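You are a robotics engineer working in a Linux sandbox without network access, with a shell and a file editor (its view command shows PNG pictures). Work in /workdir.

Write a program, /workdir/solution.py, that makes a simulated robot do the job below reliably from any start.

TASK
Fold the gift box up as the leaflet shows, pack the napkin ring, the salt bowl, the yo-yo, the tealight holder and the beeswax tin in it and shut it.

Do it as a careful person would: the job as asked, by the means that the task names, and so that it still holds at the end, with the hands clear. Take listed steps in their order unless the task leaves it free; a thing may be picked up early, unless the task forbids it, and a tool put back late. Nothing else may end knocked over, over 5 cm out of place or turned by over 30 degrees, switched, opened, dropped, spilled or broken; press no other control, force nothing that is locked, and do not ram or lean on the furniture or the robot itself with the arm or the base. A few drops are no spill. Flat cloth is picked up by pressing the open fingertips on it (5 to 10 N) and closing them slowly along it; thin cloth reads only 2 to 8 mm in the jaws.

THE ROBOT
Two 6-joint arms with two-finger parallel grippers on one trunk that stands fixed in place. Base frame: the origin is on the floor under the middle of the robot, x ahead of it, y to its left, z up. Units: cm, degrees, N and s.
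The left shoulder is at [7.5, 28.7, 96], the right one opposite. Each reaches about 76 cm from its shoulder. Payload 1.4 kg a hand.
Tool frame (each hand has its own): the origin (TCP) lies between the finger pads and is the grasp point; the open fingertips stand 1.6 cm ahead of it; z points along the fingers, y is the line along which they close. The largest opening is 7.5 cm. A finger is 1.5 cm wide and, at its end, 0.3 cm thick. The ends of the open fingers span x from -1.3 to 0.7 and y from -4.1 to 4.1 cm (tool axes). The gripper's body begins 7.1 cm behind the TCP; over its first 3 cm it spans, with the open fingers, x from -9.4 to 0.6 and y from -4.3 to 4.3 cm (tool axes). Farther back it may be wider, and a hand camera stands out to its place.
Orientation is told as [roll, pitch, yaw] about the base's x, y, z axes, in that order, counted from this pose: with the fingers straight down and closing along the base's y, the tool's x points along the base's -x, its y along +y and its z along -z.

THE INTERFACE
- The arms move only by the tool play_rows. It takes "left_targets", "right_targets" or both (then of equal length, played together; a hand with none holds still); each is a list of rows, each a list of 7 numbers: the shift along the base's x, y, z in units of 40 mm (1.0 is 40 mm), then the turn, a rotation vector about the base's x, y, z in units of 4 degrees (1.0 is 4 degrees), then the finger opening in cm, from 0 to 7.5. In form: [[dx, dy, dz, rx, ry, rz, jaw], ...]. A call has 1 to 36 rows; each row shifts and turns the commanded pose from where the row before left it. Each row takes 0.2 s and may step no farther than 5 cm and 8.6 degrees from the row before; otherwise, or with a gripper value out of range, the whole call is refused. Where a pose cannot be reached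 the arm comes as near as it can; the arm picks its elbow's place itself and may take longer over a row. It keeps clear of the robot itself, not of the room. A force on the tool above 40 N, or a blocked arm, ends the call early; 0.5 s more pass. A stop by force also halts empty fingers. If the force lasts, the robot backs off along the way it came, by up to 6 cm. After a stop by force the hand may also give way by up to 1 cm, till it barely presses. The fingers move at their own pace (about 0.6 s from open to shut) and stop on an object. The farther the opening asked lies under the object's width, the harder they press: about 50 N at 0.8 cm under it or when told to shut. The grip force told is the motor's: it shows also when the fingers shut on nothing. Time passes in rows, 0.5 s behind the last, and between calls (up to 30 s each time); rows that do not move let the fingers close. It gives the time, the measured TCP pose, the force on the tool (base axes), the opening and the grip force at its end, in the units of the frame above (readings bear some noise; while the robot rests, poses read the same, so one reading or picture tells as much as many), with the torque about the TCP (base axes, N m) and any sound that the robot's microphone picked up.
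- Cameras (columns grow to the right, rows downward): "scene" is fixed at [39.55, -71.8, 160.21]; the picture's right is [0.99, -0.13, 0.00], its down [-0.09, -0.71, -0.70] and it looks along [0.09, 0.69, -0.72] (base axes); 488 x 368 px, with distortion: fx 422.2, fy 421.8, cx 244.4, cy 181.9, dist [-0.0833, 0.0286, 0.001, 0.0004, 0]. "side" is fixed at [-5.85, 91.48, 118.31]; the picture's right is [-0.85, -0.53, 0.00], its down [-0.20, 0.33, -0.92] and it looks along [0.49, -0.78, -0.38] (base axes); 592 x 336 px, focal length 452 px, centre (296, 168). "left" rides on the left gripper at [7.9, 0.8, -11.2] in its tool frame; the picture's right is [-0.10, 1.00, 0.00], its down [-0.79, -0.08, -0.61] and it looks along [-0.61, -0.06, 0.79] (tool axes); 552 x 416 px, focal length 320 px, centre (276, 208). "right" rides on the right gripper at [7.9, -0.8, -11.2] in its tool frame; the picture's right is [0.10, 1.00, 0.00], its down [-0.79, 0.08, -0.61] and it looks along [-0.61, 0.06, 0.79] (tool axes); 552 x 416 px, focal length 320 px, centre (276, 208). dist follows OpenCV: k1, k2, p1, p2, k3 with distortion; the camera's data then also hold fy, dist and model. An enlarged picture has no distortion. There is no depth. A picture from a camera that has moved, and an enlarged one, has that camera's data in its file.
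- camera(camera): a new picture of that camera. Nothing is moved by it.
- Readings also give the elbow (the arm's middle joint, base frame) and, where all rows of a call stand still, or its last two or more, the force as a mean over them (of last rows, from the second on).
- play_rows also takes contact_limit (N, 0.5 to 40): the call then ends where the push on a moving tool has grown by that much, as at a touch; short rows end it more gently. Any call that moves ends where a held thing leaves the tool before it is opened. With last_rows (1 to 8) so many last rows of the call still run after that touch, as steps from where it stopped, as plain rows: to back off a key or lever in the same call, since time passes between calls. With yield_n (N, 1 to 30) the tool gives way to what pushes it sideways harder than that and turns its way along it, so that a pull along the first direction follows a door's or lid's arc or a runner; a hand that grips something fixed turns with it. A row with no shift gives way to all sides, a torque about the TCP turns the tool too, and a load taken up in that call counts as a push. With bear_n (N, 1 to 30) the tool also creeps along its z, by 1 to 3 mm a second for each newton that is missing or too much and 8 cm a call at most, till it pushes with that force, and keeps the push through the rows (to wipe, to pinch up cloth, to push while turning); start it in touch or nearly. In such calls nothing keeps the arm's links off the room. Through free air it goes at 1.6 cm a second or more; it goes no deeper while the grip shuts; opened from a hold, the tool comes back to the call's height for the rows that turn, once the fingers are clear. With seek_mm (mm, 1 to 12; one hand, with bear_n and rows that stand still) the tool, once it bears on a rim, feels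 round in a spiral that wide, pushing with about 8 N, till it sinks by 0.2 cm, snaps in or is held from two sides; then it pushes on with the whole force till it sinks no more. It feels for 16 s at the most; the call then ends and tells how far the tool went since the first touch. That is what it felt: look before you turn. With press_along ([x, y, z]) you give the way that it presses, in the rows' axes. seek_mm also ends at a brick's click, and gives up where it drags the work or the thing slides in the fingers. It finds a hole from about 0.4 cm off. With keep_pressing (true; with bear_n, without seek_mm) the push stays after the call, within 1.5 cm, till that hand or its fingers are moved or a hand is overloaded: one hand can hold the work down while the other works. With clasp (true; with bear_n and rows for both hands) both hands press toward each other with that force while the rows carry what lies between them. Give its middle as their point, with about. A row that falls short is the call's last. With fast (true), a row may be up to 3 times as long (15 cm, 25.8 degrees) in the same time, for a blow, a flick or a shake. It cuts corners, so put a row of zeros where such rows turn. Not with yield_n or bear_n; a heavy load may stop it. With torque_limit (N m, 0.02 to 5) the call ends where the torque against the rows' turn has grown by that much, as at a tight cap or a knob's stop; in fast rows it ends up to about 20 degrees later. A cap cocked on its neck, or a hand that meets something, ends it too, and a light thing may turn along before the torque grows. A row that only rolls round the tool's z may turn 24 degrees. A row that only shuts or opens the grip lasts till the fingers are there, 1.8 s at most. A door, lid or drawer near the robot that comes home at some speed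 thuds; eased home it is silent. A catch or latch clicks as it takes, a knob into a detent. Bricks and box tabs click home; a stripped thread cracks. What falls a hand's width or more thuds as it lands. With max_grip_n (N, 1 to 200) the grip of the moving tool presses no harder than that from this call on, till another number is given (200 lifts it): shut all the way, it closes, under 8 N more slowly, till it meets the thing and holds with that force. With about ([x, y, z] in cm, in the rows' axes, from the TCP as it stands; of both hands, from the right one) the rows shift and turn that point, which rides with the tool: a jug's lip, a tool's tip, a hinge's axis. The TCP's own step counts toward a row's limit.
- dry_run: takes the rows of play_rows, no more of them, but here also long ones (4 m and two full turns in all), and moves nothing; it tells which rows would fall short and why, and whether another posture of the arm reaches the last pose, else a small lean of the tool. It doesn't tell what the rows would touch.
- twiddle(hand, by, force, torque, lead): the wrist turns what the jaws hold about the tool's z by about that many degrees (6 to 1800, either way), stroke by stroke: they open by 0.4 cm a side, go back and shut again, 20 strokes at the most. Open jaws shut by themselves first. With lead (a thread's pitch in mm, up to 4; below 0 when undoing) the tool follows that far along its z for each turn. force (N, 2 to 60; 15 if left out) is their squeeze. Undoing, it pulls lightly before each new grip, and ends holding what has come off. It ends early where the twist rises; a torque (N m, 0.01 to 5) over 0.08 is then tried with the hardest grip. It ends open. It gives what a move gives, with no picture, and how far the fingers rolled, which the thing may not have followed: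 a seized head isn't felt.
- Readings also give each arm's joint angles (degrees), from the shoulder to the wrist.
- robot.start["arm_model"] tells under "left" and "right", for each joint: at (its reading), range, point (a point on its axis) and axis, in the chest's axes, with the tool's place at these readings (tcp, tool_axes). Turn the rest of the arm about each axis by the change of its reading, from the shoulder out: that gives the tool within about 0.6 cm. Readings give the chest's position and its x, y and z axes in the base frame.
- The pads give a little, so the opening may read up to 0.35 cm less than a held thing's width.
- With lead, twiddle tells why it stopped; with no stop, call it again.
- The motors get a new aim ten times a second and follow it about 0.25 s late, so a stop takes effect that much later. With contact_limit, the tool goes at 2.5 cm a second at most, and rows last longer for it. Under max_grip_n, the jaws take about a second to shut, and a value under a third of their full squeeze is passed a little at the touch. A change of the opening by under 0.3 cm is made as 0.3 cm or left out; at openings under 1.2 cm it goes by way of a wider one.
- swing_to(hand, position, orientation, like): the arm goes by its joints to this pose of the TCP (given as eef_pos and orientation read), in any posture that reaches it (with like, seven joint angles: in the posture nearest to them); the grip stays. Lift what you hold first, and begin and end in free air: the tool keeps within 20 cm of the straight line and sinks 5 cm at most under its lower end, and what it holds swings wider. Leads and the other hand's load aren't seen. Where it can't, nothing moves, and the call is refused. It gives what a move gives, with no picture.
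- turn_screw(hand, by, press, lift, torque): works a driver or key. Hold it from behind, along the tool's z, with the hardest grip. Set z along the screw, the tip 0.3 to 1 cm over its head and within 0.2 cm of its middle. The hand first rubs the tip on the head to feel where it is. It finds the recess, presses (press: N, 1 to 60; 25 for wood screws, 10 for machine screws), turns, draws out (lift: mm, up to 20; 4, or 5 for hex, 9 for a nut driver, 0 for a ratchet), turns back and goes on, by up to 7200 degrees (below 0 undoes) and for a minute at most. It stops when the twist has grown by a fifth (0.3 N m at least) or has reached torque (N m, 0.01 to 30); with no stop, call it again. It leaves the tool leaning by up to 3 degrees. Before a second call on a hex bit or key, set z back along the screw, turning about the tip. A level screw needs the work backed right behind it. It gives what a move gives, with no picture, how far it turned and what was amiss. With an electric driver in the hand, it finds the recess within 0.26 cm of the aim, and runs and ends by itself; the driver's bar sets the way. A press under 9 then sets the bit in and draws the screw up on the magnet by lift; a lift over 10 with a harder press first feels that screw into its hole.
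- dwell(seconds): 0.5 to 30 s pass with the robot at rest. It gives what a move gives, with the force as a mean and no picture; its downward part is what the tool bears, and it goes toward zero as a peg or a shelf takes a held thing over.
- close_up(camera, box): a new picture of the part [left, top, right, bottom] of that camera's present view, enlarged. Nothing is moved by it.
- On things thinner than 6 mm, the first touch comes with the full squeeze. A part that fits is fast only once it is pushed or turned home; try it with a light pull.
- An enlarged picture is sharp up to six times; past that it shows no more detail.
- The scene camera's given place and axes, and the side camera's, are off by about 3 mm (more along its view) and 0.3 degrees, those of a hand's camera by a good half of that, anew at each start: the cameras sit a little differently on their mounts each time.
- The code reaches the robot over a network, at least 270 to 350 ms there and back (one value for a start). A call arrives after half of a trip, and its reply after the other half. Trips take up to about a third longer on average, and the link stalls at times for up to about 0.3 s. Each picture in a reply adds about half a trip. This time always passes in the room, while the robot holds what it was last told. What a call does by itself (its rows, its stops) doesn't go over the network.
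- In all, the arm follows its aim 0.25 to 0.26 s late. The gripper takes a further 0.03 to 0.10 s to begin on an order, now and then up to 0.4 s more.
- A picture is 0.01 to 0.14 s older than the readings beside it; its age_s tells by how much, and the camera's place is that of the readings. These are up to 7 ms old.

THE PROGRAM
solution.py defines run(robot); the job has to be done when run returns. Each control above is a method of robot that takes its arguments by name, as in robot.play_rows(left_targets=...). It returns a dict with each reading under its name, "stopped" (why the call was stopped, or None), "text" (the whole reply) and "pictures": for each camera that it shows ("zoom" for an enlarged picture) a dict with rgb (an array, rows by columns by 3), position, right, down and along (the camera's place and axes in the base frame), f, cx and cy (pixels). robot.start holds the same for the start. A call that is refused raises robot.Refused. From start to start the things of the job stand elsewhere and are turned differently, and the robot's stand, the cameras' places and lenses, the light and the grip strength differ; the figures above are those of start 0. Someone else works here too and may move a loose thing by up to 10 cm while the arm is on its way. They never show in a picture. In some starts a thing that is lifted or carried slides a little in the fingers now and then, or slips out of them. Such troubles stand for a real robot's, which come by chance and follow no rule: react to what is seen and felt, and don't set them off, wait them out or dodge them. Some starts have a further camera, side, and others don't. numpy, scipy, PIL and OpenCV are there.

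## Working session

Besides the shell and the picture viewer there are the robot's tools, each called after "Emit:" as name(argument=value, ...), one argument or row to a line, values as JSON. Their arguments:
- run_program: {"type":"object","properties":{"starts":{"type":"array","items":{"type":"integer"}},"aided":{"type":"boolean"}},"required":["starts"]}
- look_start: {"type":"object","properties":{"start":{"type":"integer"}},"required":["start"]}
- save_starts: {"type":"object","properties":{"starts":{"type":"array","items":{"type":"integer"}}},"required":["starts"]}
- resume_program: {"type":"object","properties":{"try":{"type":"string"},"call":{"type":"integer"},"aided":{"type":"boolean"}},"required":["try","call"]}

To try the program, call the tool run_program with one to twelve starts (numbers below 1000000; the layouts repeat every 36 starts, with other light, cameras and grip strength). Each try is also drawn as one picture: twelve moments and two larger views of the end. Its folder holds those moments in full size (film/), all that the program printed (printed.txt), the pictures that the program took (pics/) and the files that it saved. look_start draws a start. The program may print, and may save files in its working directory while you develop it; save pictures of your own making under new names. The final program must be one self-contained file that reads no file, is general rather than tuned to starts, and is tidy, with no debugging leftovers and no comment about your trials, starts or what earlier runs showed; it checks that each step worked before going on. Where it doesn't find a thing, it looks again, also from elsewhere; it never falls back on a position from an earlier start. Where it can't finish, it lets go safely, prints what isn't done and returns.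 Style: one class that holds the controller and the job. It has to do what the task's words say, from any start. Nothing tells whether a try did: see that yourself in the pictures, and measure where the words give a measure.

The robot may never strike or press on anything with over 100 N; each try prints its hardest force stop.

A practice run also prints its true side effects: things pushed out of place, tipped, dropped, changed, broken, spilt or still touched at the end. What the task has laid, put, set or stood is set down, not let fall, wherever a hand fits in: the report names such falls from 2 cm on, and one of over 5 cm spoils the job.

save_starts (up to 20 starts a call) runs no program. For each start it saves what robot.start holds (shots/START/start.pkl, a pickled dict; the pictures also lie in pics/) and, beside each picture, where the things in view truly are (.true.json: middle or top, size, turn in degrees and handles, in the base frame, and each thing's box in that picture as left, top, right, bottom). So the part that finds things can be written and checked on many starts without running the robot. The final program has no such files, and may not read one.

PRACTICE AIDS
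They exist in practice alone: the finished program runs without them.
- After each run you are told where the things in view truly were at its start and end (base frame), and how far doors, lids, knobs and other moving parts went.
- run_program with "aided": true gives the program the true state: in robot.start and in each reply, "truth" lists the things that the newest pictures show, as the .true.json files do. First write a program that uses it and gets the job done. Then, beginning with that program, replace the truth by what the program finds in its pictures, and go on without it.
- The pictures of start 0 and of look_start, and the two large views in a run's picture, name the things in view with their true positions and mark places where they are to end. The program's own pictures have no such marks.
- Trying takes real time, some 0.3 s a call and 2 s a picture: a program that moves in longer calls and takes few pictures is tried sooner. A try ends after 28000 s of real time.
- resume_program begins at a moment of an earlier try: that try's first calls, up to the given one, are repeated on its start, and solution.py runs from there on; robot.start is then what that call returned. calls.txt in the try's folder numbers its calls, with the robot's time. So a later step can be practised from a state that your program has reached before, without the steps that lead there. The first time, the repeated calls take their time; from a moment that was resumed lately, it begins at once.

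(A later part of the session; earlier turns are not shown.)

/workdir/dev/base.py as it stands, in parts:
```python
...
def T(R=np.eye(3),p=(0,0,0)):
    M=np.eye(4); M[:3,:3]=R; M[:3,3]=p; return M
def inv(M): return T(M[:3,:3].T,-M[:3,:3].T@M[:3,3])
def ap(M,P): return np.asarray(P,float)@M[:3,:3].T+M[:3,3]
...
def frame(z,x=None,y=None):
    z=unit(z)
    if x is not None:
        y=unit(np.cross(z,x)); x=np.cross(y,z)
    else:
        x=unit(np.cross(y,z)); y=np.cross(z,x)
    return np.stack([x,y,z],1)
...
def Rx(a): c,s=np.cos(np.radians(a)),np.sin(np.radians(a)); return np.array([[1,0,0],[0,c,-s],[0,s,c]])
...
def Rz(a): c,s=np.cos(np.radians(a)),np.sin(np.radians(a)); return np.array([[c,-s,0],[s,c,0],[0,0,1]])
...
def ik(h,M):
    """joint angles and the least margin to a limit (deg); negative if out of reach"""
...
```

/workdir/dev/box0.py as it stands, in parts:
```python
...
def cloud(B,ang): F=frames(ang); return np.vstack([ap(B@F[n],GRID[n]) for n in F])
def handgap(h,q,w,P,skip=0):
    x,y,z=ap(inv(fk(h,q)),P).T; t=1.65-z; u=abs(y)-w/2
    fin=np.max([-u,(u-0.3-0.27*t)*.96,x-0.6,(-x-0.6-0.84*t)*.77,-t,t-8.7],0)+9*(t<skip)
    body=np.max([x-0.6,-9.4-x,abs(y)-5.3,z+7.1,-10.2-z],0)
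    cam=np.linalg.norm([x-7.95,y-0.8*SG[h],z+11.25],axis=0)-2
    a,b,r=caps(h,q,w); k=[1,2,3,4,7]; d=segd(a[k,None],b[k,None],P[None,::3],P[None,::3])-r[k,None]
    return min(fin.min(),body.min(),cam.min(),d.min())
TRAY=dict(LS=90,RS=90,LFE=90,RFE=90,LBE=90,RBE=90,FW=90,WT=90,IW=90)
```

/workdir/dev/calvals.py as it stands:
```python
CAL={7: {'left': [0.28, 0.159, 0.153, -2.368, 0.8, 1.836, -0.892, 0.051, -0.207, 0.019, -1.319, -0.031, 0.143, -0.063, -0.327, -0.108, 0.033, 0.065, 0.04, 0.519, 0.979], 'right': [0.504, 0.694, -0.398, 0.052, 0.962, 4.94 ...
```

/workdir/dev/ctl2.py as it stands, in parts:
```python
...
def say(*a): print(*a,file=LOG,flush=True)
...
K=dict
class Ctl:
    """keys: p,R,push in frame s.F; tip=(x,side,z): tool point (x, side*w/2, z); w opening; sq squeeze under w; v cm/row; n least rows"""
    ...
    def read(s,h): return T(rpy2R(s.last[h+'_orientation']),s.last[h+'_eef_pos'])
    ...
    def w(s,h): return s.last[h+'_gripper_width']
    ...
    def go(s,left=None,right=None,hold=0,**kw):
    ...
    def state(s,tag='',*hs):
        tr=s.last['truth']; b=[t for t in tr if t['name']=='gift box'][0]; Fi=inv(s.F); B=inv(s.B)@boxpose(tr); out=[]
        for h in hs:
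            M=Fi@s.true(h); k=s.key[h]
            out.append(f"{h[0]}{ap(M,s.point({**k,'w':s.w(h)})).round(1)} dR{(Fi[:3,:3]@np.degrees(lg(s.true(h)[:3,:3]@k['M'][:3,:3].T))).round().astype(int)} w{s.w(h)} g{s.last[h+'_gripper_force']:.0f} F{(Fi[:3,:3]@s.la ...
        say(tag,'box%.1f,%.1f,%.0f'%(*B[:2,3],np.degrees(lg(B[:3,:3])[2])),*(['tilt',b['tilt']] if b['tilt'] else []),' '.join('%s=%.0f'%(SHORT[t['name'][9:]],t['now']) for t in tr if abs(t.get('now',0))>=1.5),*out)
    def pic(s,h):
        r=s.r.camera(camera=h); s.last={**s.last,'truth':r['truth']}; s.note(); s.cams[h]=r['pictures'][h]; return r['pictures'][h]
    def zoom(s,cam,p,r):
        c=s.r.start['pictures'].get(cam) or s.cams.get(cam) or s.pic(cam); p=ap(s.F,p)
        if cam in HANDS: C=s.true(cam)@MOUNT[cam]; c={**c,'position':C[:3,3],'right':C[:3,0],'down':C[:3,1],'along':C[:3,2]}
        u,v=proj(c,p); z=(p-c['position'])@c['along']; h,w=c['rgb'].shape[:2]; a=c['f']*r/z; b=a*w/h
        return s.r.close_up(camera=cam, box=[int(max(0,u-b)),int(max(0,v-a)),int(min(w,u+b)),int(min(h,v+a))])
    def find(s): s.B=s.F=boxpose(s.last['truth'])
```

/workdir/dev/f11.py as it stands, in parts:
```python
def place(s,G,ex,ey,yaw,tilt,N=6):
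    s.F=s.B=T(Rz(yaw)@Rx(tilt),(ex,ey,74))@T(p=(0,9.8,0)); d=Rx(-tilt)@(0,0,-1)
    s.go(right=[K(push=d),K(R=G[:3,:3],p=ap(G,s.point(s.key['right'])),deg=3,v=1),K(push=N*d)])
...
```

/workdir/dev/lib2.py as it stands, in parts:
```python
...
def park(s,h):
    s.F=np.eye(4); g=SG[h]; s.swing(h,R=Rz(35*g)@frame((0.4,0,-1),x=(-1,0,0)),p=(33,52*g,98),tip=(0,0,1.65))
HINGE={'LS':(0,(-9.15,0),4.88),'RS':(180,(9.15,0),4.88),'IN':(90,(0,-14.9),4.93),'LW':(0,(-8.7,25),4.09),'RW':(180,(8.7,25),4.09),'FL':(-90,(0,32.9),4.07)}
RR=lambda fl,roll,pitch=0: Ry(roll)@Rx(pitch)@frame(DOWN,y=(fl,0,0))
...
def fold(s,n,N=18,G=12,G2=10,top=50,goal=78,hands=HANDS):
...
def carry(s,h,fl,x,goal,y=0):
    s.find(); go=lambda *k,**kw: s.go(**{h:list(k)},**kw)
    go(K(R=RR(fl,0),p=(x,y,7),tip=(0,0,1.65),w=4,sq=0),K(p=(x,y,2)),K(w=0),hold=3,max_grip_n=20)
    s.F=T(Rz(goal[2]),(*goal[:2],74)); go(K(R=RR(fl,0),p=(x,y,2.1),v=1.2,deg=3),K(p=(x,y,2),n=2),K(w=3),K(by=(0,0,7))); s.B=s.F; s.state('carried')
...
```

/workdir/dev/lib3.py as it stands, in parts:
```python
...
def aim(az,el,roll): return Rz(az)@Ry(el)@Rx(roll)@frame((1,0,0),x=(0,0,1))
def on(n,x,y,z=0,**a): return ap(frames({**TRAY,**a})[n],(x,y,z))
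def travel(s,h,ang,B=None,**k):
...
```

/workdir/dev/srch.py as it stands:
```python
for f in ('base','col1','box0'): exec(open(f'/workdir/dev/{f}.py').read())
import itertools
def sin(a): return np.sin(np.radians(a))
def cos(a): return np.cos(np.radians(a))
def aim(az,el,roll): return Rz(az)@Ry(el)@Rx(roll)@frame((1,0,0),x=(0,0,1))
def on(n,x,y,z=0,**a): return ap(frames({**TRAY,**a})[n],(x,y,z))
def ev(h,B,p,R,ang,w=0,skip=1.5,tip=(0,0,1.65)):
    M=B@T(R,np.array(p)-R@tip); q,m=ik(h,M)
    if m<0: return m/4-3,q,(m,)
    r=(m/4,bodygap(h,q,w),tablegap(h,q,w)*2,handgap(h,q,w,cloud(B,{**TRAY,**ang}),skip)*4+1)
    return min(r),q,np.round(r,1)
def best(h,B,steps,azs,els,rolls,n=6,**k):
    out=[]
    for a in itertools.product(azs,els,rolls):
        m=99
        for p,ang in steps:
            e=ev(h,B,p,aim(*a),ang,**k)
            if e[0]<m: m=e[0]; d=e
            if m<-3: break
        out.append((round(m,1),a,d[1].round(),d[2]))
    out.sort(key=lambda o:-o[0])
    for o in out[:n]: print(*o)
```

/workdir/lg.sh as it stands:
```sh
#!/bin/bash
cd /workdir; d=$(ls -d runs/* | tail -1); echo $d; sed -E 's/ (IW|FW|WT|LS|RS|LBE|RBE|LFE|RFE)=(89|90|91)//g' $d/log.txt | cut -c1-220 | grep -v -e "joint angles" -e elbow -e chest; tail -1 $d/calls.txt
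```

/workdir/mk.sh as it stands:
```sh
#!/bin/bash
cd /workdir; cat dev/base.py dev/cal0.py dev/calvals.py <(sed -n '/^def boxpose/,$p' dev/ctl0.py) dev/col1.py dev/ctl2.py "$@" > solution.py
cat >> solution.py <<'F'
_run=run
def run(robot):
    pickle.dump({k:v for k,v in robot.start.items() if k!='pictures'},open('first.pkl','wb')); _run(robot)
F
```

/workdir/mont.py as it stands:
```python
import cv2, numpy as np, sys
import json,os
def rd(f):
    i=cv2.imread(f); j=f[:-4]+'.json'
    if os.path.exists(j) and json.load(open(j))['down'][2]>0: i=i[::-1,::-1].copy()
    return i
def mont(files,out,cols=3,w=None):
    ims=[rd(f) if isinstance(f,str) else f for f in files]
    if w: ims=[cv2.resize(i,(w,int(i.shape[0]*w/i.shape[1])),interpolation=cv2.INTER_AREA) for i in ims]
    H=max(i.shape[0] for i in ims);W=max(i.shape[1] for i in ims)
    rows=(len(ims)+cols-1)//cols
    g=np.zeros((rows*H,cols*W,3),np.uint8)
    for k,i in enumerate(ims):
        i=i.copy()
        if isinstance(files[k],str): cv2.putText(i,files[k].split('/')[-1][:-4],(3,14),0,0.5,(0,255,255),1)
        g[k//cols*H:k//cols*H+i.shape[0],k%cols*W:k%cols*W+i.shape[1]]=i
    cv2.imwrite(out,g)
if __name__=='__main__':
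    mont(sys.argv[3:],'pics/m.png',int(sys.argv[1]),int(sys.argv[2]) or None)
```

```bash
cd /workdir
sed -n '1,/^def run/p' dev/f11.py | head -n -1 >> dev/lib3.py
cat > dev/b11.py <<'E'
exec(open('dev/srch.py').read())
for yaw in (0,15,30):
  B=T(Rz(yaw),(43,-9,74))@T(p=(0,9.8,0))
  for fl in (1,-1):
    R=Rz(90)@frame((0,0,-1),y=(fl,0,0)); q,m=ik('right',B@T(R,np.array((0,-9.3,1.2))-R@(0,0,1.6)))
    print(yaw,fl,round(m),[round(handgap('right',q,1,(lambda P:P[P[:,2]>80])(cloud(B,{**TRAY,'BW':b,'LID':l,'LW':87,'RW':87,'FL':72}))),1) for b,l in ((72,30),(79,33),(80,42),(82,50),(84,56))])
E
python3 dev/b11.py
cat > dev/f12.py <<'E'
ITEMS={'napkin ring':((-0.3,-0.3),4.6),'tealight holder':((5.2,4),5.4),'yo-yo':((5.2,-3.9),5.2),'salt bowl':((-5.2,4),5.4),'beeswax tin':((-5.2,-3.9),5.0)}
def run(robot):
    s=Ctl(robot,CAL[7]); s.jaw['right']=s.key['right']['w']=0; s.B=T(Rz(0),(40.7,2.5,74)); G=inv(s.B)@s.key['right']['M']; A=dict(BW=32,LW=85,RW=85,FL=72)
    park(s,'left'); place(s,G,43,-9,15,22); E=T(Rz(15),(43,-9,74)); s.F=E; tip=(0,0,1.65)
    lid=lambda t,b,l,z=-0.1: Rx(t)@(on('LID',0,27,z,BW=b,LID=l)+(0,9.8,0))
    s.go(left=K(w=0)); travel(s,'left',A,p=lid(22,32,0,-2.5),R=aim(-90,25,80),tip=tip)
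    def both(t,b,l,e): M=T(Rx(t))@T(p=(0,9.8,0))@G; return K(p=lid(t,b,l),R=aim(-90,e,80)),K(R=M[:3,:3],p=ap(M,tip),push=(0,0,-6),deg=3)
    L,R=zip(*[both(*a) for a in ((22,33,0,25),(11,44,2,25),(0,54,8,30),(0,63,16,40),(0,72,28,45),(0,80,38,45))]); s.go(left=list(L),right=list(R)); s.last=robot.dwell(seconds=12); s.pic('left'); s.state('creased','left')
    s.go(left=[both(*a)[0] for a in ((0,72,28,45),(0,58,22,40),(0,40,15,25))]+[K(by=(0,3,-1))]); s.B=s.F=E@T(p=(0,9.8,0)); s.go(right=[K(push=(0,0,0)),K(w=4,n=2),K(by=(0,0,8))]); s.pic('left'); s.pic('scene'); s.state('free'); s.find()
    h='right'; go=lambda *k,**kw: s.go(**{h:list(k)},**kw)
    P={'napkin ring':(27.1,-15.5,None),'salt bowl':(35.4,-21.7,None),'yo-yo':(56.1,-23.1,None),'tealight holder':(25.9,-23.5,-4),'beeswax tin':(42.2,-41.3,None)}
    for n,(spot,d) in ITEMS.items():
        x,y,az=P[n]; az=np.degrees(np.arctan2(y+30,x-6)) if az is None else az; el=70 if x>30 or y>-20 else 88
        s.F=T(p=(x,y,74)); travel(s,h,dict(BW=38,LID=14),p=(0,0,8),R=aim(az,el,180),tip=(0,0,1.6),w=7.5,sq=0)
        go(K(p=(0,0,3)),K(p=(0,0,0.6),v=0.8),K(w=d-0.2,sq=1,n=3),hold=3,max_grip_n=20); s.state(n,h)
        go(K(by=(0,0,7.5))); s.F=s.B; go(K(p=(*spot,8),R=aim(0,el,180)),K(p=(*spot,2)),K(p=(*spot,0.85),v=0.4),K(w=d+0.6,sq=0,n=3),K(by=(0,0,8)))
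        s.pic(h); say([(t['name'],ap(inv(s.B),t['centre'])) for t in s.last['truth'] if t['name']==n])
    s.pic('scene'); s.state('packed')
E
./mk.sh dev/lib2.py dev/box0.py dev/lib3.py dev/f12.py; time python3 mock.py 7 -60
```

```text
0 1 36 [np.float64(7.5), np.float64(4.1), np.float64(2.4), np.float64(1.0), np.float64(-0.5)]
0 -1 -29 [np.float64(7.7), np.float64(3.9), np.float64(0.7), np.float64(-0.9), np.float64(-0.5)]
15 1 35 [np.float64(7.9), np.float64(5.1), np.float64(3.2), np.float64(1.0), np.float64(-0.5)]
15 -1 -45 [np.float64(7.9), np.float64(5.1), np.float64(2.5), np.float64(0.4), np.float64(-0.5)]
30 1 35 [np.float64(7.9), np.float64(5.1), np.float64(3.2), np.float64(1.0), np.float64(-0.5)]
30 -1 -62 [np.float64(7.9), np.float64(5.1), np.float64(3.2), np.float64(1.0), np.float64(-0.5)]
tealight holder box0.0,0.0,0 IW=91 FW=90 WT=90 FL=72 LS=90 RS=89 RW=86 LW=84 r[-0.3  0.   0.4] dR[0 0 0] w4.2 g39 F[ 0 -1 12]
LIMIT right 0 [38.47 76.63 13.76 87.45 89.03 34.06] -24.832536455874788
free box0.7,1.9,-15 IW=91 FW=90 WT=90 FL=72 LS=90 RS=89 RW=86 LW=84
   TIGHT joint/body/table/arms [25.7 -0.2  7.1 30.9] 
napkin ring box0.0,0.0,0 IW=91 FW=90 WT=90 FL=72 LS=90 RS=89 RW=86 LW=
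   TIGHT joint/body/table/arms [27.  -0.2  9.  32.2] 
[('napkin ring', array([-13.71, -17.87,   1.2 ]))]
   TIGHT joint/body/table/arms [32.9  0.3  7.6 40.8] 
    go(K(by=(0,0,7.5))); s.F=s.B; go(K(p=(*spot,8),R=aim(0,el,180)),K(p=(*spot,2)),K(p=(*spot,0.85),v=0.4),K(w=d+0.6,sq=0,n=3),K(by=(0,0,8)))
                                  ~~^^^^^^^^^^^^^^^^^^^^^^^^^^^^^^^^^^^^^^^^^^^^^^^^^^^^^^^^^^^^^^^^^^^^^^^^^^^^^^^^^^^^^^^^^^^^^^^^^^^^^^^^^
  File "/workdir/solution.py", line 338, in <lambda>
    h='right'; go=lambda *k,**kw: s.go(**{h:list(k)},**kw)
                                  ~~~~^^^^^^^^^^^^^^^^^^^^
  File "/workdir/solution.py", line 165, in go
    if m<-8: say('LIMIT',h,j,q,m); raise RuntimeError('limit')
                                   ^^^^^^^^^^^^^^^^^^^^^^^^^^^
RuntimeError: limit

real	0m0.908s
user	0m1.009s
sys	0m0.087s
```

```bash
cd /workdir && sed -i "s/'napkin ring':((-0.3,-0.3),4.6),'tealight holder':((5.2,4),5.4)/'napkin ring':((0.3,0.3),4.6),'tealight holder':((-5.2,-3.9),5.4)/; s/'beeswax tin':((-5.2,-3.9),5.0)/'beeswax tin':((5.2,4),5.0)/; s/el=70 if x>30 or y>-20 else 88/el=70 if x>30 else 83 if y>-20 else 88/" dev/f12.py
./mk.sh dev/lib2.py dev/box0.py dev/lib3.py dev/f12.py; time python3 mock.py 7 -60
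```

```text
[('napkin ring', array([-13.71, -17.87,   1.2 ]))]
   TIGHT joint/body/table/arms [32.9  0.3  7.6 40.8] 
mock ok 38 calls
real	0m1.612s
user	0m1.622s
sys	0m0.084s
```

Emit:
resume_program(
  try="060_start7",
  call=195,
  aided=true,
)

```text
start 7: the program ran to its end; ended at 724 s after 38 calls; force stops 1, the hardest at 40 N; side effects: none; picture: runs/061_start7/film.png
truly, at the start (base frame, cm): gift box middle [42.7, 7.7, 74.1], turned 23.0 degrees; napkin ring middle [27.1, -15.5, 75.2], turned 51.0 degrees; gift box inside top [42.7, 7.9, 74.3], turned 23.0 degrees; salt bowl middle [35.4, -21.7, 75.2], turned -157.0 degrees; yo-yo middle [56.1, -23.1, 75.2], turned 11.0 degrees; tealight holder middle [25.9, -23.5, 75.2], turned -94.0 degrees; beeswax tin middle [42.2, -41.3, 75.0], turned 75.0 degrees; gift box left side middle [32.1, 3.1, 74.1], turned to 0.0 degrees (shut 90.0, open 0.0); gift box left front ear middle [37.0, -8.1, 74.1], turned to -0.0 degrees (shut 90.0, open 0.0); gift box left back ear middle [27.3, 14.2, 74.1], turned to 0.0 degrees (shut 90.0, open 0.0); gift box front wall middle [47.6, -3.4, 74.1], turned to -0.0 degrees (shut 90.0, open 0.0); gift box back wall middle [37.9, 18.8, 74.1], turned to -0.0 degrees (shut 90.0, open 0.0); gift box wall top middle [48.7, -6.0, 74.1], turned to -0.0 degrees (shut 90.0, open 0.0); gift box inner wall middle [49.8, -8.5, 74.1], turned to 0.0 degrees (shut 90.0, open 0.0); gift box left lid wing middle [23.5, 25.6, 74.1], turned to 0.0 degrees (shut 90.0, open 0.0); gift box right side middle [53.4, 12.3, 74.1], turned to 0.0 degrees (shut 90.0, open 0.0)
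truly, at the end (base frame, cm): gift box middle [39.3, 0.7, 74.1], turned 11.0 degrees; napkin ring middle [27.1, -15.5, 75.2], turned 51.0 degrees; gift box inside top [39.3, 0.9, 74.3], turned 11.0 degrees; salt bowl middle [33.8, 3.3, 75.5], turned -162.0 degrees; yo-yo middle [45.3, -2.5, 75.5], turned 15.0 degrees; tealight holder middle [35.4, -4.3, 75.5], turned -79.0 degrees; beeswax tin middle [43.9, 5.2, 75.3], turned 104.0 degrees; gift box lid flap middle [34.6, 24.7, 92.7], turned to 72.5 degrees (shut 90.0, open 0.0); gift box lid middle [35.6, 19.8, 84.1], turned to 10.4 degrees (shut 90.0, open 0.0); gift box right side middle [48.4, 2.5, 76.6], turned to 89.2 degrees (shut 90.0, open 0.0); gift box right back ear middle [43.9, 11.1, 76.6], turned to 90.1 degrees (shut 90.0, open 0.0); gift box left lid wing middle [27.1, 16.9, 85.6], turned to 84.4 degrees (shut 90.0, open 0.0); gift box right lid wing middle [44.5, 20.3, 85.6], turned to 85.7 degrees (shut 90.0, open 0.0); gift box back wall middle [37.1, 12.1, 75.7], turned to 38.6 degrees (shut 90.0, open 0.0); gift box left back ear middle [31.3, 8.6, 76.6], turned to 90.9 degrees (shut 90.0, open 0.0); gift box wall top middle [41.2, -8.5, 79.1], turned to 88.8 degrees (shut 90.0, open 0.0)
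truly, parts that move: gift box left side turns from 90 (shut) to 0 (open) degrees: 0 at the start, 0 to 90.5 on the way, 90.4 at the end; gift box left front ear turns from 90 (shut) to 0 (open) degrees: -0 at the start, -0 to -0 on the way, -0 at the end; gift box left back ear turns from 90 (shut) to 0 (open) degrees: 0 at the start, 0 to 90.9 on the way, 90.9 at the end; gift box front wall turns from 90 (shut) to 0 (open) degrees: -0 at the start, -0 to 90.5 on the way, 89.4 at the end; gift box back wall turns from 90 (shut) to 0 (open) degrees: -0 at the start, -0 to 38.6 on the way, 38.6 at the end; gift box wall top turns from 90 (shut) to 0 (open) degrees: -0 at the start, -0 to 90 on the way, 88.8 at the end; gift box inner wall turns from 90 (shut) to 0 (open) degrees: 0 at the start, 0 to 91.3 on the way, 90.4 at the end; gift box left lid wing turns from 90 (shut) to 0 (open) degrees: 0 at the start, 0 to 141.6 on the way, 84.4 at the end
```

```bash
cd /workdir && ./lg.sh; d=$(ls -d runs/* | tail -1); python3 mont.py 3 500 $(ls $d/pics/*right.png | tail -1) $(ls $d/pics/*scene.png | tail -1)
```

```text
runs/061_start7
creased box-0.9,-0.1,-4 LID=26 FL=72 RW=86 LW=84 l[-0.  15.  15.8] dR[1 0 0] w0.0 g26 F[-1  2  0]
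free box-1.0,0.5,-4 LID=10 FL=72 LW=84 RW=86
   > stopped in row 5 (right hand): the force on the tool passed its limit at 40 N (the readings are from after the stop); the commanded pose is now the me
STOPPED stopped in row 5 (right hand): the force on the tool passed its limit at 40 N (the readings are from after the stop); the commanded pose is now the measured one
napkin ring box0.0,-0.0,-0 LID=10 FL=72 LW=84 RW=86 BW=39 r[-0.5 -0.8  0.3] dR[0 0 0] w7.48 g0 F[ 0 -1  3]
[('napkin ring', array([-15.16, -13.48,   1.2 ]))]
   TIGHT joint/body/table/arms [32.9  0.3  7.6 40.8] 
tealight holder box0.0,0.0,-0 LID=10 FL=72 LW=84 RW=86 BW=39 r[-0.3  0.   0.4] dR[0 0 0] w5.37 g16 F[0 0 0]
[('tealight holder', array([-4.83, -4.12,  1.5 ]))]
yo-yo box0.0,0.0,-0 LID=10 FL=72 LW=84 RW=86 BW=39 r[-0.2 -0.1  0.3] dR[0 0 0] w5.1 g16 F[1 0 2]
[('yo-yo', array([ 5.23, -4.3 ,  1.5 ]))]
salt bowl box0.0,0.0,-0 LID=10 FL=72 LW=84 RW=86 BW=39 r[-0.2  0.   0.5] dR[0 0 0] w5.16 g16 F[0 0 2]
[('salt bowl', array([-4.91,  3.64,  1.5 ]))]
beeswax tin box0.0,0.0,-0 FL=72 LID=10 LW=84 RW=86 BW=39 r[-0.2 -0.   0.3] dR[0 0 0] w4.89 g17 F[-1  2  2]
[('beeswax tin', array([5.37, 3.53, 1.3 ]))]
packed box0.0,0.0,-0 FL=72 LID=10 LW=84 RW=86 BW=39
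233 723.8 s camera
```

```bash
cd /workdir
cat > dev/f13.py <<'E'
def run(robot):
    s=Ctl(robot,CAL[7]); A=dict(BW=39,LID=10,LW=85,RW=85,FL=72); tip=(0,0,1.65)
    s.go(right=K(w=0)); travel(s,'right',A,p=(0,-15,11),R=aim(65,40,270),tip=tip)
    s.go(left=K(w=0,p=on('LID',0,27,-1,**A),R=aim(-90,25,80)))
    for b,l,e in ((45,12,25),(58,18,30),(68,27,40),(77,38,45),(84,52,45),(88,62,45),(90,72,45)):
        s.go(left=K(p=on('LID',0,27,-0.2,BW=b,LID=l),R=aim(-90,e,80),v=1))
        if b>60: s.pic('right'); s.state((b,l),'left')
    s.zoom('scene',(0,0,5),15)
E
./mk.sh dev/lib2.py dev/box0.py dev/lib3.py dev/f13.py; time python3 mock.py 7 -61
```

```text
mock ok 16 calls
real	0m0.561s
user	0m0.662s
sys	0m0.048s
```

Emit:
resume_program(
  try="061_start7",
  call=233,
  aided=true,
)

```text
start 7: the program ran to its end; ended at 749 s after 16 calls; force stops 1, the hardest at 40 N; side effects: gift box lid is still touched; picture: runs/062_start7/film.png
truly, at the start (base frame, cm): gift box middle [42.7, 7.7, 74.1], turned 23.0 degrees; napkin ring middle [27.1, -15.5, 75.2], turned 51.0 degrees; gift box inside top [42.7, 7.9, 74.3], turned 23.0 degrees; salt bowl middle [35.4, -21.7, 75.2], turned -157.0 degrees; yo-yo middle [56.1, -23.1, 75.2], turned 11.0 degrees; tealight holder middle [25.9, -23.5, 75.2], turned -94.0 degrees; beeswax tin middle [42.2, -41.3, 75.0], turned 75.0 degrees; gift box left side middle [32.1, 3.1, 74.1], turned to 0.0 degrees (shut 90.0, open 0.0); gift box left front ear middle [37.0, -8.1, 74.1], turned to -0.0 degrees (shut 90.0, open 0.0); gift box left back ear middle [27.3, 14.2, 74.1], turned to 0.0 degrees (shut 90.0, open 0.0); gift box front wall middle [47.6, -3.4, 74.1], turned to -0.0 degrees (shut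 90.0, open 0.0); gift box back wall middle [37.9, 18.8, 74.1], turned to -0.0 degrees (shut 90.0, open 0.0); gift box wall top middle [48.7, -6.0, 74.1], turned to -0.0 degrees (shut 90.0, open 0.0); gift box inner wall middle [49.8, -8.5, 74.1], turned to 0.0 degrees (shut 90.0, open 0.0); gift box left lid wing middle [23.5, 25.6, 74.1], turned to 0.0 degrees (shut 90.0, open 0.0); gift box right side middle [53.4, 12.3, 74.1], turned to 0.0 degrees (shut 90.0, open 0.0)
truly, at the end (base frame, cm): gift box middle [41.7, -5.1, 74.1], turned 10.0 degrees; napkin ring middle [27.1, -15.5, 75.2], turned 51.0 degrees; gift box inside top [41.6, -5.0, 74.3], turned 10.0 degrees; salt bowl middle [36.1, -2.4, 75.5], turned -163.0 degrees; yo-yo middle [47.6, -8.4, 75.5], turned 13.0 degrees; tealight holder middle [37.6, -10.0, 75.5], turned -80.0 degrees; beeswax tin middle [46.3, -0.7, 75.3], turned 103.0 degrees; gift box lid middle [41.1, -1.7, 85.9], turned to 41.1 degrees (shut 90.0, open 0.0); gift box wall top middle [43.3, -14.4, 79.1], turned to 88.7 degrees (shut 90.0, open 0.0); gift box lid flap middle [42.4, -9.5, 91.9], turned to 72.5 degrees (shut 90.0, open 0.0); gift box right lid wing middle [50.1, -1.8, 84.9], turned to 85.6 degrees (shut 90.0, open 0.0); gift box front wall middle [43.3, -14.7, 76.6], turned to 89.4 degrees (shut 90.0, open 0.0); gift box left lid wing middle [32.5, -4.8, 84.9], turned to 81.5 degrees (shut 90.0, open 0.0); gift box back wall middle [40.0, 4.4, 76.6], turned to 90.5 degrees (shut 90.0, open 0.0); gift box right back ear middle [46.4, 5.1, 76.6], turned to 90.3 degrees (shut 90.0, open 0.0); gift box left back ear middle [33.8, 2.9, 76.6], turned to 91.1 degrees (shut 90.0, open 0.0)
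truly, parts that move: gift box left side turns from 90 (shut) to 0 (open) degrees: 0 at the start, 0 to 90.5 on the way, 90.4 at the end; gift box left front ear turns from 90 (shut) to 0 (open) degrees: -0 at the start, -0 to -0 on the way, -0 at the end; gift box left back ear turns from 90 (shut) to 0 (open) degrees: 0 at the start, 0 to 91.1 on the way, 91.1 at the end; gift box front wall turns from 90 (shut) to 0 (open) degrees: -0 at the start, -0 to 90.5 on the way, 89.4 at the end; gift box back wall turns from 90 (shut) to 0 (open) degrees: -0 at the start, -0 to 90.5 on the way, 90.5 at the end; gift box wall top turns from 90 (shut) to 0 (open) degrees: -0 at the start, -0 to 90 on the way, 88.7 at the end; gift box inner wall turns from 90 (shut) to 0 (open) degrees: 0 at the start, 0 to 0 on the way, 0 at the end; gift box left lid wing turns from 90 (shut) to 0 (open) degrees: 0 at the start, 0 to 84.4 on the way, 81.5 at the end
```

```bash
cd /workdir && ./lg.sh; d=$(ls -d runs/* | tail -1); python3 mont.py 3 500 $(ls $d/pics/*right.png | tail -1) $(ls $d/pics/*zoom.png | tail -1)
```

```text
runs/062_start7
(68, 27) box0.0,-0.0,-0 LID=16 FL=72 RW=86 LW=84 BW=76 l[-0.2 10.7 17. ] dR[0 0 0] w0.0 g26 F[0 1 0]
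(77, 38) box0.0,-0.0,-0 LID=20 FL=72 RW=86 LW=84 BW=90 l[-0.   5.9 16.4] dR[0 0 0] w0.0 g26 F[-2  1  1]
(84, 52) box-0.0,-0.8,1 LID=40 FL=72 RW=86 LW=84 BW=90 l[-0.   1.6 14.1] dR[0 0 0] w0.0 g26 F[-1  2  2]
(88, 62) box0.7,-3.6,-0 LID=41 FL=72 RW=86 LW=84 BW=90 l[ 0.7 -1.4 13.8] dR[-3 -1  0] w0.0 g26 F[-4  4  6]
(90, 72) box1.2,-6.2,-1 LID=41 FL=72 RW=86 LW=82 BW=90 l[ 1.2 -3.6 13.3] dR[-7 -3 -1] w0.0 g26 F[1 2 7]
249 748.2 s close_up
```

View /workdir/pics/m.png

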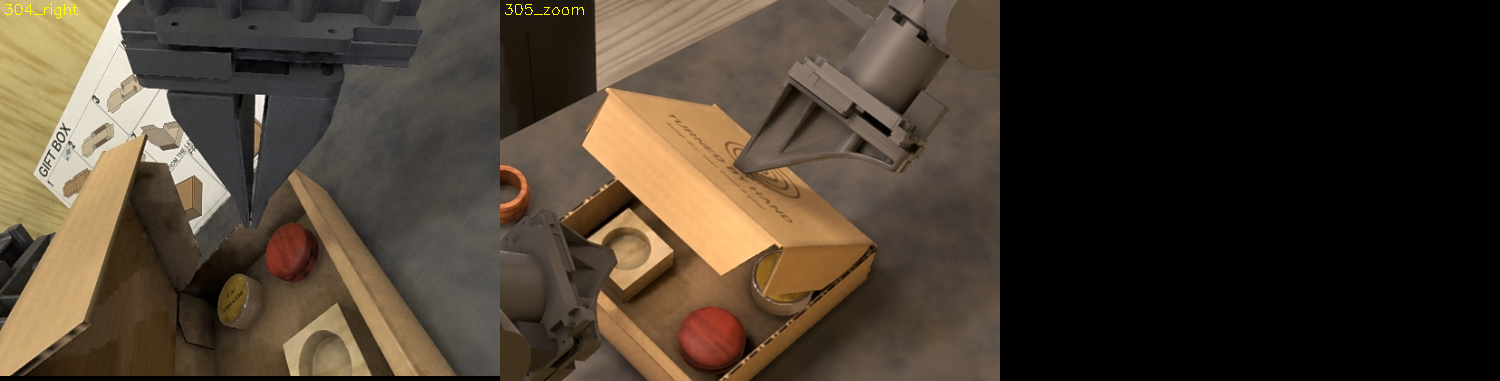

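```bash
cd /workdir
ls runs | tr '\n' ' '; cat > dev/f14.py <<'E'
def run(robot):
    s=Ctl(robot,CAL[1]); n='LS'; a,p,L=HINGE[n]; h='left'; fl=1; go=lambda *k,**kw: s.go(**{h:list(k)},**kw)
    h,fl=fold(s,'LS',goal=60,top=56)
    s.find(); s.F=s.B@T(Rz(a),(*p,0)); tip=(0,fl,1.65)
    go(K(R=RR(fl,0),p=(3,0,7),w=7.5,tip=tip),K(p=(3,0,1.2)),K(p=(3,0,0.1),v=0.4),K(p=(3,0,0.3),push=(0,0,-18)),K(w=3.5,sq=6,n=2),K(R=RR(fl,48),w=2,deg=5),K(w=1,R=RR(fl,56),n=5),max_grip_n=10); s.state('in')
    for t in (2,4,8,16): s.last=robot.dwell(seconds=t); s.state(t)
    go(K(w=s.w(h),sq=0),K(R=RR(fl,0),w=7.5),K(push=(0,0,0)),K(by=(0,0,6))); s.state('free')
    s.last=robot.dwell(seconds=20); s.state('later')
E
./mk.sh dev/lib2.py dev/box0.py dev/lib3.py dev/f14.py; time python3 mock.py 1
```

```text
000_fake 003_start0 004_start0 005_start0 006_start1 006_start7 007_start7 008_start7 009_start7 010_start7 011_start7 012_start7 013_start7 014_start7 015_start7 016_start7 017_start7 018_start7 019_start7 020_start7 021_start7 022_start7 023_start7 024_start7 025_start7 026_start1 026_start7 027_start7 028_start7 029_start7 030_start7 031_start7 032_start7 033_start7 034_start7 035_start7 036_start7 037_start7 038_start7 039_start7 040_start7 041_start7 042_start7 043_start7 044_start7 045_start7 046_start7 047_start7 048_start7 049_start7 050_start7 051_start7 052_start7 053_start7 054_start7 055_start7 056_start7 057_start7 058_start7 059_start7 060_start7 061_start7 062_start7 LS m-1.5 l-1 p0 bit:0/0.8/0/-7.1 22:0/0.0/0/2.8 box0.0,0.0,0 
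LIMIT left 6 [  9.57  77.53  62.    77.08  83.37 100.5 ] -8.084114450496514
    go(K(R=RR(fl,0),p=(3,0,7),w=7.5,tip=tip),K(p=(3,0,1.2)),K(p=(3,0,0.1),v=0.4),K(p=(3,0,0.3),push=(0,0,-18)),K(w=3.5,sq=6,n=2),K(R=RR(fl,48),w=2,deg=5),K(w=1,R=RR(fl,56),n=5),max_grip_n=10); s.state('in')
    ~~^^^^^^^^^^^^^^^^^^^^^^^^^^^^^^^^^^^^^^^^^^^^^^^^^^^^^^^^^^^^^^^^^^^^^^^^^^^^^^^^^^^^^^^^^^^^^^^^^^^^^^^^^^^^^^^^^^^^^^^^^^^^^^^^^^^^^^^^^^^^^^^^^^^^^^^^^^^^^^^^^^^^^^^^^^^^^^^^^^^^^^^^^
  File "/workdir/solution.py", line 330, in <lambda>
    s=Ctl(robot,CAL[1]); n='LS'; a,p,L=HINGE[n]; h='left'; fl=1; go=lambda *k,**kw: s.go(**{h:list(k)},**kw)
                                                                                    ~~~~^^^^^^^^^^^^^^^^^^^^
  File "/workdir/solution.py", line 165, in go
    if m<-8: say('LIMIT',h,j,q,m); raise RuntimeError('limit')
                                   ^^^^^^^^^^^^^^^^^^^^^^^^^^^
RuntimeError: limit

real	0m1.370s
user	0m1.366s
sys	0m0.090s
```

Emit:
run_program(
  starts=[1],
  aided=true,
)

```text
start 1: the program crashed; ended at 67 s after 19 calls; force stops 0; side effects: none; picture: runs/063_start1/film.png
truly, at the start (base frame, cm): gift box middle [41.5, 17.9, 74.1], turned 3.0 degrees; napkin ring middle [30.8, -15.1, 75.2], turned -86.0 degrees; gift box inside top [41.5, 18.0, 74.3], turned 3.0 degrees; salt bowl middle [46.0, -10.5, 75.2], turned 121.0 degrees; yo-yo middle [60.6, -4.0, 75.2], turned -72.0 degrees; tealight holder middle [44.5, -21.2, 75.2], turned -61.0 degrees; beeswax tin middle [33.2, -22.7, 75.0], turned 74.0 degrees; gift box left front ear middle [30.7, 4.9, 74.1], turned to -0.0 degrees (shut 90.0, open 0.0); gift box left side middle [29.9, 17.2, 74.1], turned to 0.0 degrees (shut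 90.0, open 0.0); gift box front wall middle [42.3, 5.7, 74.1], turned to -0.0 degrees (shut 90.0, open 0.0); gift box wall top middle [42.4, 3.0, 74.1], turned to -0.0 degrees (shut 90.0, open 0.0); gift box inner wall middle [42.6, 0.2, 74.1], turned to 0.0 degrees (shut 90.0, open 0.0); gift box left back ear middle [29.2, 29.2, 74.1], turned to 0.0 degrees (shut 90.0, open 0.0); gift box back wall middle [40.8, 30.0, 74.1], turned to -0.0 degrees (shut 90.0, open 0.0); gift box right front ear middle [53.9, 6.3, 74.1], turned to -0.0 degrees (shut 90.0, open 0.0); gift box right side middle [53.1, 18.6, 74.1], turned to 0.0 degrees (shut 90.0, open 0.0)
truly, at the end (base frame, cm): gift box middle [43.8, 18.5, 74.1], turned 3.0 degrees; napkin ring middle [30.8, -15.1, 75.2], turned -86.0 degrees; gift box inside top [43.7, 18.6, 74.3], turned 3.0 degrees; salt bowl middle [46.0, -10.5, 75.2], turned 121.0 degrees; yo-yo middle [60.6, -4.0, 75.2], turned -72.0 degrees; tealight holder middle [44.5, -21.2, 75.2], turned -61.0 degrees; beeswax tin middle [33.2, -22.7, 75.0], turned 74.0 degrees; gift box left side middle [33.5, 17.9, 76.3], turned to 63.0 degrees (shut 90.0, open 0.0); gift box left back ear middle [32.7, 29.9, 76.3], turned to -1.5 degrees (shut 90.0, open 0.0); gift box left front ear middle [34.2, 5.6, 76.3], turned to 0.1 degrees (shut 90.0, open 0.0); gift box front wall middle [44.5, 6.4, 74.2], turned to 0.3 degrees (shut 90.0, open 0.0); gift box back wall middle [43.0, 30.6, 74.2], turned to 0.0 degrees (shut 90.0, open 0.0); gift box wall top middle [44.6, 3.6, 74.2], turned to -0.0 degrees (shut 90.0, open 0.0); gift box inner wall middle [44.8, 0.8, 74.2], turned to -0.0 degrees (shut 90.0, open 0.0); gift box right side middle [55.3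, 19.2, 74.2], turned to 0.1 degrees (shut 90.0, open 0.0); gift box left lid wing middle [31.7, 41.8, 74.2], turned to 0.0 degrees (shut 90.0, open 0.0)
truly, parts that move: gift box left front ear turns from 90 (shut) to 0 (open) degrees: -0 at the start, -12.9 to 0.1 on the way, 0.1 at the end; gift box left side turns from 90 (shut) to 0 (open) degrees: 0 at the start, 0 to 142.3 on the way, 63 at the end; gift box front wall turns from 90 (shut) to 0 (open) degrees: -0 at the start, -0 to 0.3 on the way, 0.3 at the end; gift box wall top turns from 90 (shut) to 0 (open) degrees: -0 at the start, -0 to -0 on the way, -0 at the end; gift box inner wall turns from 90 (shut) to 0 (open) degrees: 0 at the start, 0 to 0 on the way, -0 at the end; gift box left back ear turns from 90 (shut) to 0 (open) degrees: 0 at the start, -11.5 to 0 on the way, -1.5 at the end; gift box back wall turns from 90 (shut) to 0 (open) degrees: -0 at the start, -0 to 0.1 on the way, 0 at the end; gift box right front ear turns from 90 (shut) to 0 (open) degrees: -0 at the start, -0 to -0 on the way, -0 at the end
Traceback (most recent call last):
  File "solution.py", line 339, in run
    pickle.dump({k:v for k,v in robot.start.items() if k!='pictures'},open('first.pkl','wb')); _run(robot)
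                                                                                               ~~~~^^^^^^^
  File "solution.py", line 333, in run
    go(K(R=RR(fl,0),p=(3,0,7),w=7.5,tip=tip),K(p=(3,0,1.2)),K(p=(3,0,0.1),v=0.4),K(p=(3,0,0.3),push=(0,0,-18)),K(w=3.5,sq=6,n=2),K(R=RR(fl,48),w=2,deg=5),K(w=1,R=RR(fl,56),n=5),max_grip_n=10); s.state('in')
    ~~^^^^^^^^^^^^^^^^^^^^^^^^^^^^^^^^^^^^^^^^^^^^^^^^^^^^^^^^^^^^^^^^^^^^^^^^^^^^^^^^^^^^^^^^^^^^^^^^^^^^^^^^^^^^^^^^^^^^^^^^^^^^^^^^^^^^^^^^^^^^^^^^^^^^^^^^^^^^^^^^^^^^^^^^^^^^^^^^^^^^^^^^^
  File "solution.py", line 330, in <lambda>
    s=Ctl(robot,CAL[1]); n='LS'; a,p,L=HINGE[n]; h='left'; fl=1; go=lambda *k,**kw: s.go(**{h:list(k)},**kw)
                                                                                    ~~~~^^^^^^^^^^^^^^^^^^^^
  File "solution.py", line 165, in go
    if m<-8: say('LIMIT',h,j,q,m); raise RuntimeError('limit')
                                   ^^^^^^^^^^^^^^^^^^^^^^^^^^^
RuntimeError: limit
```

```bash
cd /workdir && ./lg.sh
```

```text
runs/063_start1
LS m-1.5 l-1 p0 bit:0/6.7/11/1.5 22:0/3.3/0/1.7 box-0.6,-0.0,-1 
LS m-1.4 l-1 p0 bit:0/6.7/10/1.6 22:7/4.9/0/1.9 box-0.5,0.0,-0 LS=7
LS m-1.4 l-1 p0 bit:7/6.8/7/1.7 22:18/5.3/0/0.8 box0.4,0.1,0 LS=17
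   TIGHT joint/body/table/arms [ 4.7 16.2 -0.3 46.4] 
   TIGHT joint/body/table/arms [ 4.6  2.9 -0.3 42.1] 
LS m-1.4 l-1 p-25 bit:17/6.8/6/1.8 48:66/4.4/4/0.3 56:76/4.0/11/0.3 box1.0,0.3,1 LS=34
   TIGHT joint/body/table/arms [ 0.5 16.2 -0.3 46.4] [ 0. 75. 74. 70. 69. 95.]
   TIGHT joint/body/table/arms [ 0.3  4.2 -0.6 43. ] [ 0. 76. 73. 70. 69. 95.]
LS m-1.8 l-1 p-25 bit:38/6.4/3/2.2 48:128/1.7/0/1.9 56:142/0.3/12/1.3 box1.9,0.1,-0 LS=63 LBE=-2
LIMIT left 6 [  8.54  78.78  56.75  79.34  84.79 100.23] -9.421761479928321
19 67.2 s play_rows
```

```bash
cd /workdir && cat > dev/f14.py <<'E'
def run(robot):
    s=Ctl(robot,CAL[1]); n='LS'; a,p,L=HINGE[n]; h='left'; fl=-1; go=lambda *k,**kw: s.go(**{h:list(k)},**kw)
    carry(s,h,fl,-9.9,(39,14,0))
    for t in (4,30,90):
        s.find(); s.F=s.B@T(Rz(a),(*p,0)); tip=(0,fl,1.65)
        go(K(R=RR(fl,0),p=(3,0,7),w=7.5,tip=tip),K(p=(3,0,1.2)),K(p=(3,0,0.1),v=0.4),K(p=(3,0,0.3),push=(0,0,-18)),K(w=4.5,sq=6,n=2),K(R=RR(fl,48),w=2.5,deg=5),K(w=1,R=RR(fl,54),n=5),max_grip_n=10); s.state('in')
        for i in range(0,t,30): s.last=robot.dwell(seconds=min(t,30)); s.state(t)
        go(K(w=s.w(h),sq=0),K(R=RR(fl,0),w=7.5),K(push=(0,0,0)),K(by=(0,0,6))); s.state('free')
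        s.last=robot.dwell(seconds=20); s.state('later')
E
./mk.sh dev/lib2.py dev/box0.py dev/lib3.py dev/f14.py; python3 mock.py 1 -63
```

```text
carried box4.8,4.5,3 LS=63 LBE=-2
LIMIT left 6 [  8.51  79.31  55.97  79.87  84.72 100.17] -10.081438152851973
   TIGHT joint/body/table/arms [ 0.1  6.9  9.3 32.8] [ 28.  15. 139.  
    go(K(R=RR(fl,0),p=(3,0,7),w=7.5,tip=tip),K(p=(3,0,1.2)),K(p=(3,0,0.1),v=0.4),K(p=(3,0,0.3),push=(0,0,-18)),K(w=4.5,sq=6,n=2),K(R=RR(fl,48),w=2.5,deg=5),K(w=1,R=RR(fl,54),n=5),max_grip_n=10); s.state('in')
    ~~^^^^^^^^^^^^^^^^^^^^^^^^^^^^^^^^^^^^^^^^^^^^^^^^^^^^^^^^^^^^^^^^^^^^^^^^^^^^^^^^^^^^^^^^^^^^^^^^^^^^^^^^^^^^^^^^^^^^^^^^^^^^^^^^^^^^^^^^^^^^^^^^^^^^^^^^^^^^^^^^^^^^^^^^^^^^^^^^^^^^^^^^^^^
  File "/workdir/solution.py", line 330, in <lambda>
    s=Ctl(robot,CAL[1]); n='LS'; a,p,L=HINGE[n]; h='left'; fl=-1; go=lambda *k,**kw: s.go(**{h:list(k)},**kw)
                                                                                     ~~~~^^^^^^^^^^^^^^^^^^^^
  File "/workdir/solution.py", line 165, in go
    if m<-8: say('LIMIT',h,j,q,m); raise RuntimeError('limit')
                                   ^^^^^^^^^^^^^^^^^^^^^^^^^^^
RuntimeError: limit
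```

```bash
cd /workdir && sed -i 's/s.find(); s.F=s.B@T(Rz(a)/t>4 and "Mock" not in str(type(robot)) and s.find(); s.F=s.B@T(Rz(a)/' dev/f14.py; ./mk.sh dev/lib2.py dev/box0.py dev/lib3.py dev/f14.py; python3 mock.py 1 -63
```

```text
   TIGHT joint/body/table/arms [ 0.1  6.9  9.3 32.8] [ 28.  15. 139.  
carried box4.8,4.5,3 LS=63 LBE=-2
   TIGHT joint/body/table/arms [-3.9  1.8  2.3 32.9] [ 16.  74.  68.  
--
4 box4.8,4.5,3 LS=63 LBE=-2
   TIGHT joint/body/table/arms [-4.3  1.8  2.1 32.9] [ 16.  76.  67.  
--
later box4.8,4.5,3 LS=63 LBE=-2
   TIGHT joint/body/table/arms [-3.9  1.8  2.3 32.9] [ 16.  74.  68.  
--
30 box4.8,4.5,3 LS=63 LBE=-2
   TIGHT joint/body/table/arms [-4.3  1.8  2.1 32.9] [ 16.  76.  67.  
--
later box4.8,4.5,3 LS=63 LBE=-2
   TIGHT joint/body/table/arms [-3.9  1.8  2.3 32.9] [ 16.  74.  68.  
--
90 box4.8,4.5,3 LS=63 LBE=-2
   TIGHT joint/body/table/arms [-4.3  1.8  2.1 32.9] [ 16.  76.  67.  
mock ok 16 calls
```

Emit:
resume_program(
  try="063_start1",
  call=19,
  aided=true,
)

```text
start 1: the program ran to its end; ended at 291 s after 16 calls; force stops 3, the hardest at 66 N; side effects: gift box is still touched; picture: runs/064_start1/film.png
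truly, at the start (base frame, cm): gift box middle [41.5, 17.9, 74.1], turned 3.0 degrees; napkin ring middle [30.8, -15.1, 75.2], turned -86.0 degrees; gift box inside top [41.5, 18.0, 74.3], turned 3.0 degrees; salt bowl middle [46.0, -10.5, 75.2], turned 121.0 degrees; yo-yo middle [60.6, -4.0, 75.2], turned -72.0 degrees; tealight holder middle [44.5, -21.2, 75.2], turned -61.0 degrees; beeswax tin middle [33.2, -22.7, 75.0], turned 74.0 degrees; gift box left front ear middle [30.7, 4.9, 74.1], turned to -0.0 degrees (shut 90.0, open 0.0); gift box left side middle [29.9, 17.2, 74.1], turned to 0.0 degrees (shut 90.0, open 0.0); gift box front wall middle [42.3, 5.7, 74.1], turned to -0.0 degrees (shut 90.0, open 0.0); gift box wall top middle [42.4, 3.0, 74.1], turned to -0.0 degrees (shut 90.0, open 0.0); gift box inner wall middle [42.6, 0.2, 74.1], turned to 0.0 degrees (shut 90.0, open 0.0); gift box left back ear middle [29.2, 29.2, 74.1], turned to 0.0 degrees (shut 90.0, open 0.0); gift box back wall middle [40.8, 30.0, 74.1], turned to -0.0 degrees (shut 90.0, open 0.0); gift box right front ear middle [53.9, 6.3, 74.1], turned to -0.0 degrees (shut 90.0, open 0.0); gift box right side middle [53.1, 18.6, 74.1], turned to 0.0 degrees (shut 90.0, open 0.0)
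truly, at the end (base frame, cm): gift box middle [39.2, 13.4, 74.1], turned -1.0 degrees; napkin ring middle [30.8, -15.1, 75.2], turned -86.0 degrees; gift box inside top [39.2, 13.6, 74.3], turned -1.0 degrees; salt bowl middle [46.0, -10.5, 75.2], turned 121.0 degrees; yo-yo middle [60.6, -4.0, 75.2], turned -72.0 degrees; tealight holder middle [44.5, -21.2, 75.2], turned -61.0 degrees; beeswax tin middle [33.2, -22.7, 75.0], turned 74.0 degrees; gift box left side middle [29.8, 13.5, 76.6], turned to 84.7 degrees (shut 90.0, open 0.0); gift box left back ear middle [29.6, 25.6, 76.6], turned to -5.7 degrees (shut 90.0, open 0.0); gift box left front ear middle [29.4, 1.3, 76.6], turned to -5.8 degrees (shut 90.0, open 0.0); gift box back wall middle [39.3, 25.6, 74.2], turned to 0.0 degrees (shut 90.0, open 0.0); gift box front wall middle [39.1, 1.3, 74.2], turned to 0.1 degrees (shut 90.0, open 0.0); gift box wall top middle [39.0, -1.5, 74.2], turned to -0.0 degrees (shut 90.0, open 0.0); gift box inner wall middle [39.0, -4.2, 74.2], turned to -0.0 degrees (shut 90.0, open 0.0); gift box right side middle [50.8, 13.3, 74.2], turned to 0.1 degrees (shut 90.0, open 0.0); gift box left lid wing middle [28.8, 37.6, 74.2], turned to 0.0 degrees (shut 90.0, open 0.0)
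truly, parts that move: gift box left front ear turns from 90 (shut) to 0 (open) degrees: -0 at the start, -16.9 to 0.1 on the way, -5.8 at the end; gift box left side turns from 90 (shut) to 0 (open) degrees: 0 at the start, 0 to 143 on the way, 84.7 at the end; gift box front wall turns from 90 (shut) to 0 (open) degrees: -0 at the start, -0 to 0.3 on the way, 0.1 at the end; gift box wall top turns from 90 (shut) to 0 (open) degrees: -0 at the start, -0 to -0 on the way, -0 at the end; gift box inner wall turns from 90 (shut) to 0 (open) degrees: 0 at the start, 0 to 0 on the way, -0 at the end; gift box left back ear turns from 90 (shut) to 0 (open) degrees: 0 at the start, -17.2 to 0 on the way, -5.7 at the end; gift box back wall turns from 90 (shut) to 0 (open) degrees: -0 at the start, -0 to 0.1 on the way, 0 at the end; gift box right front ear turns from 90 (shut) to 0 (open) degrees: -0 at the start, -0 to 0.1 on the way, 0.1 at the end
```

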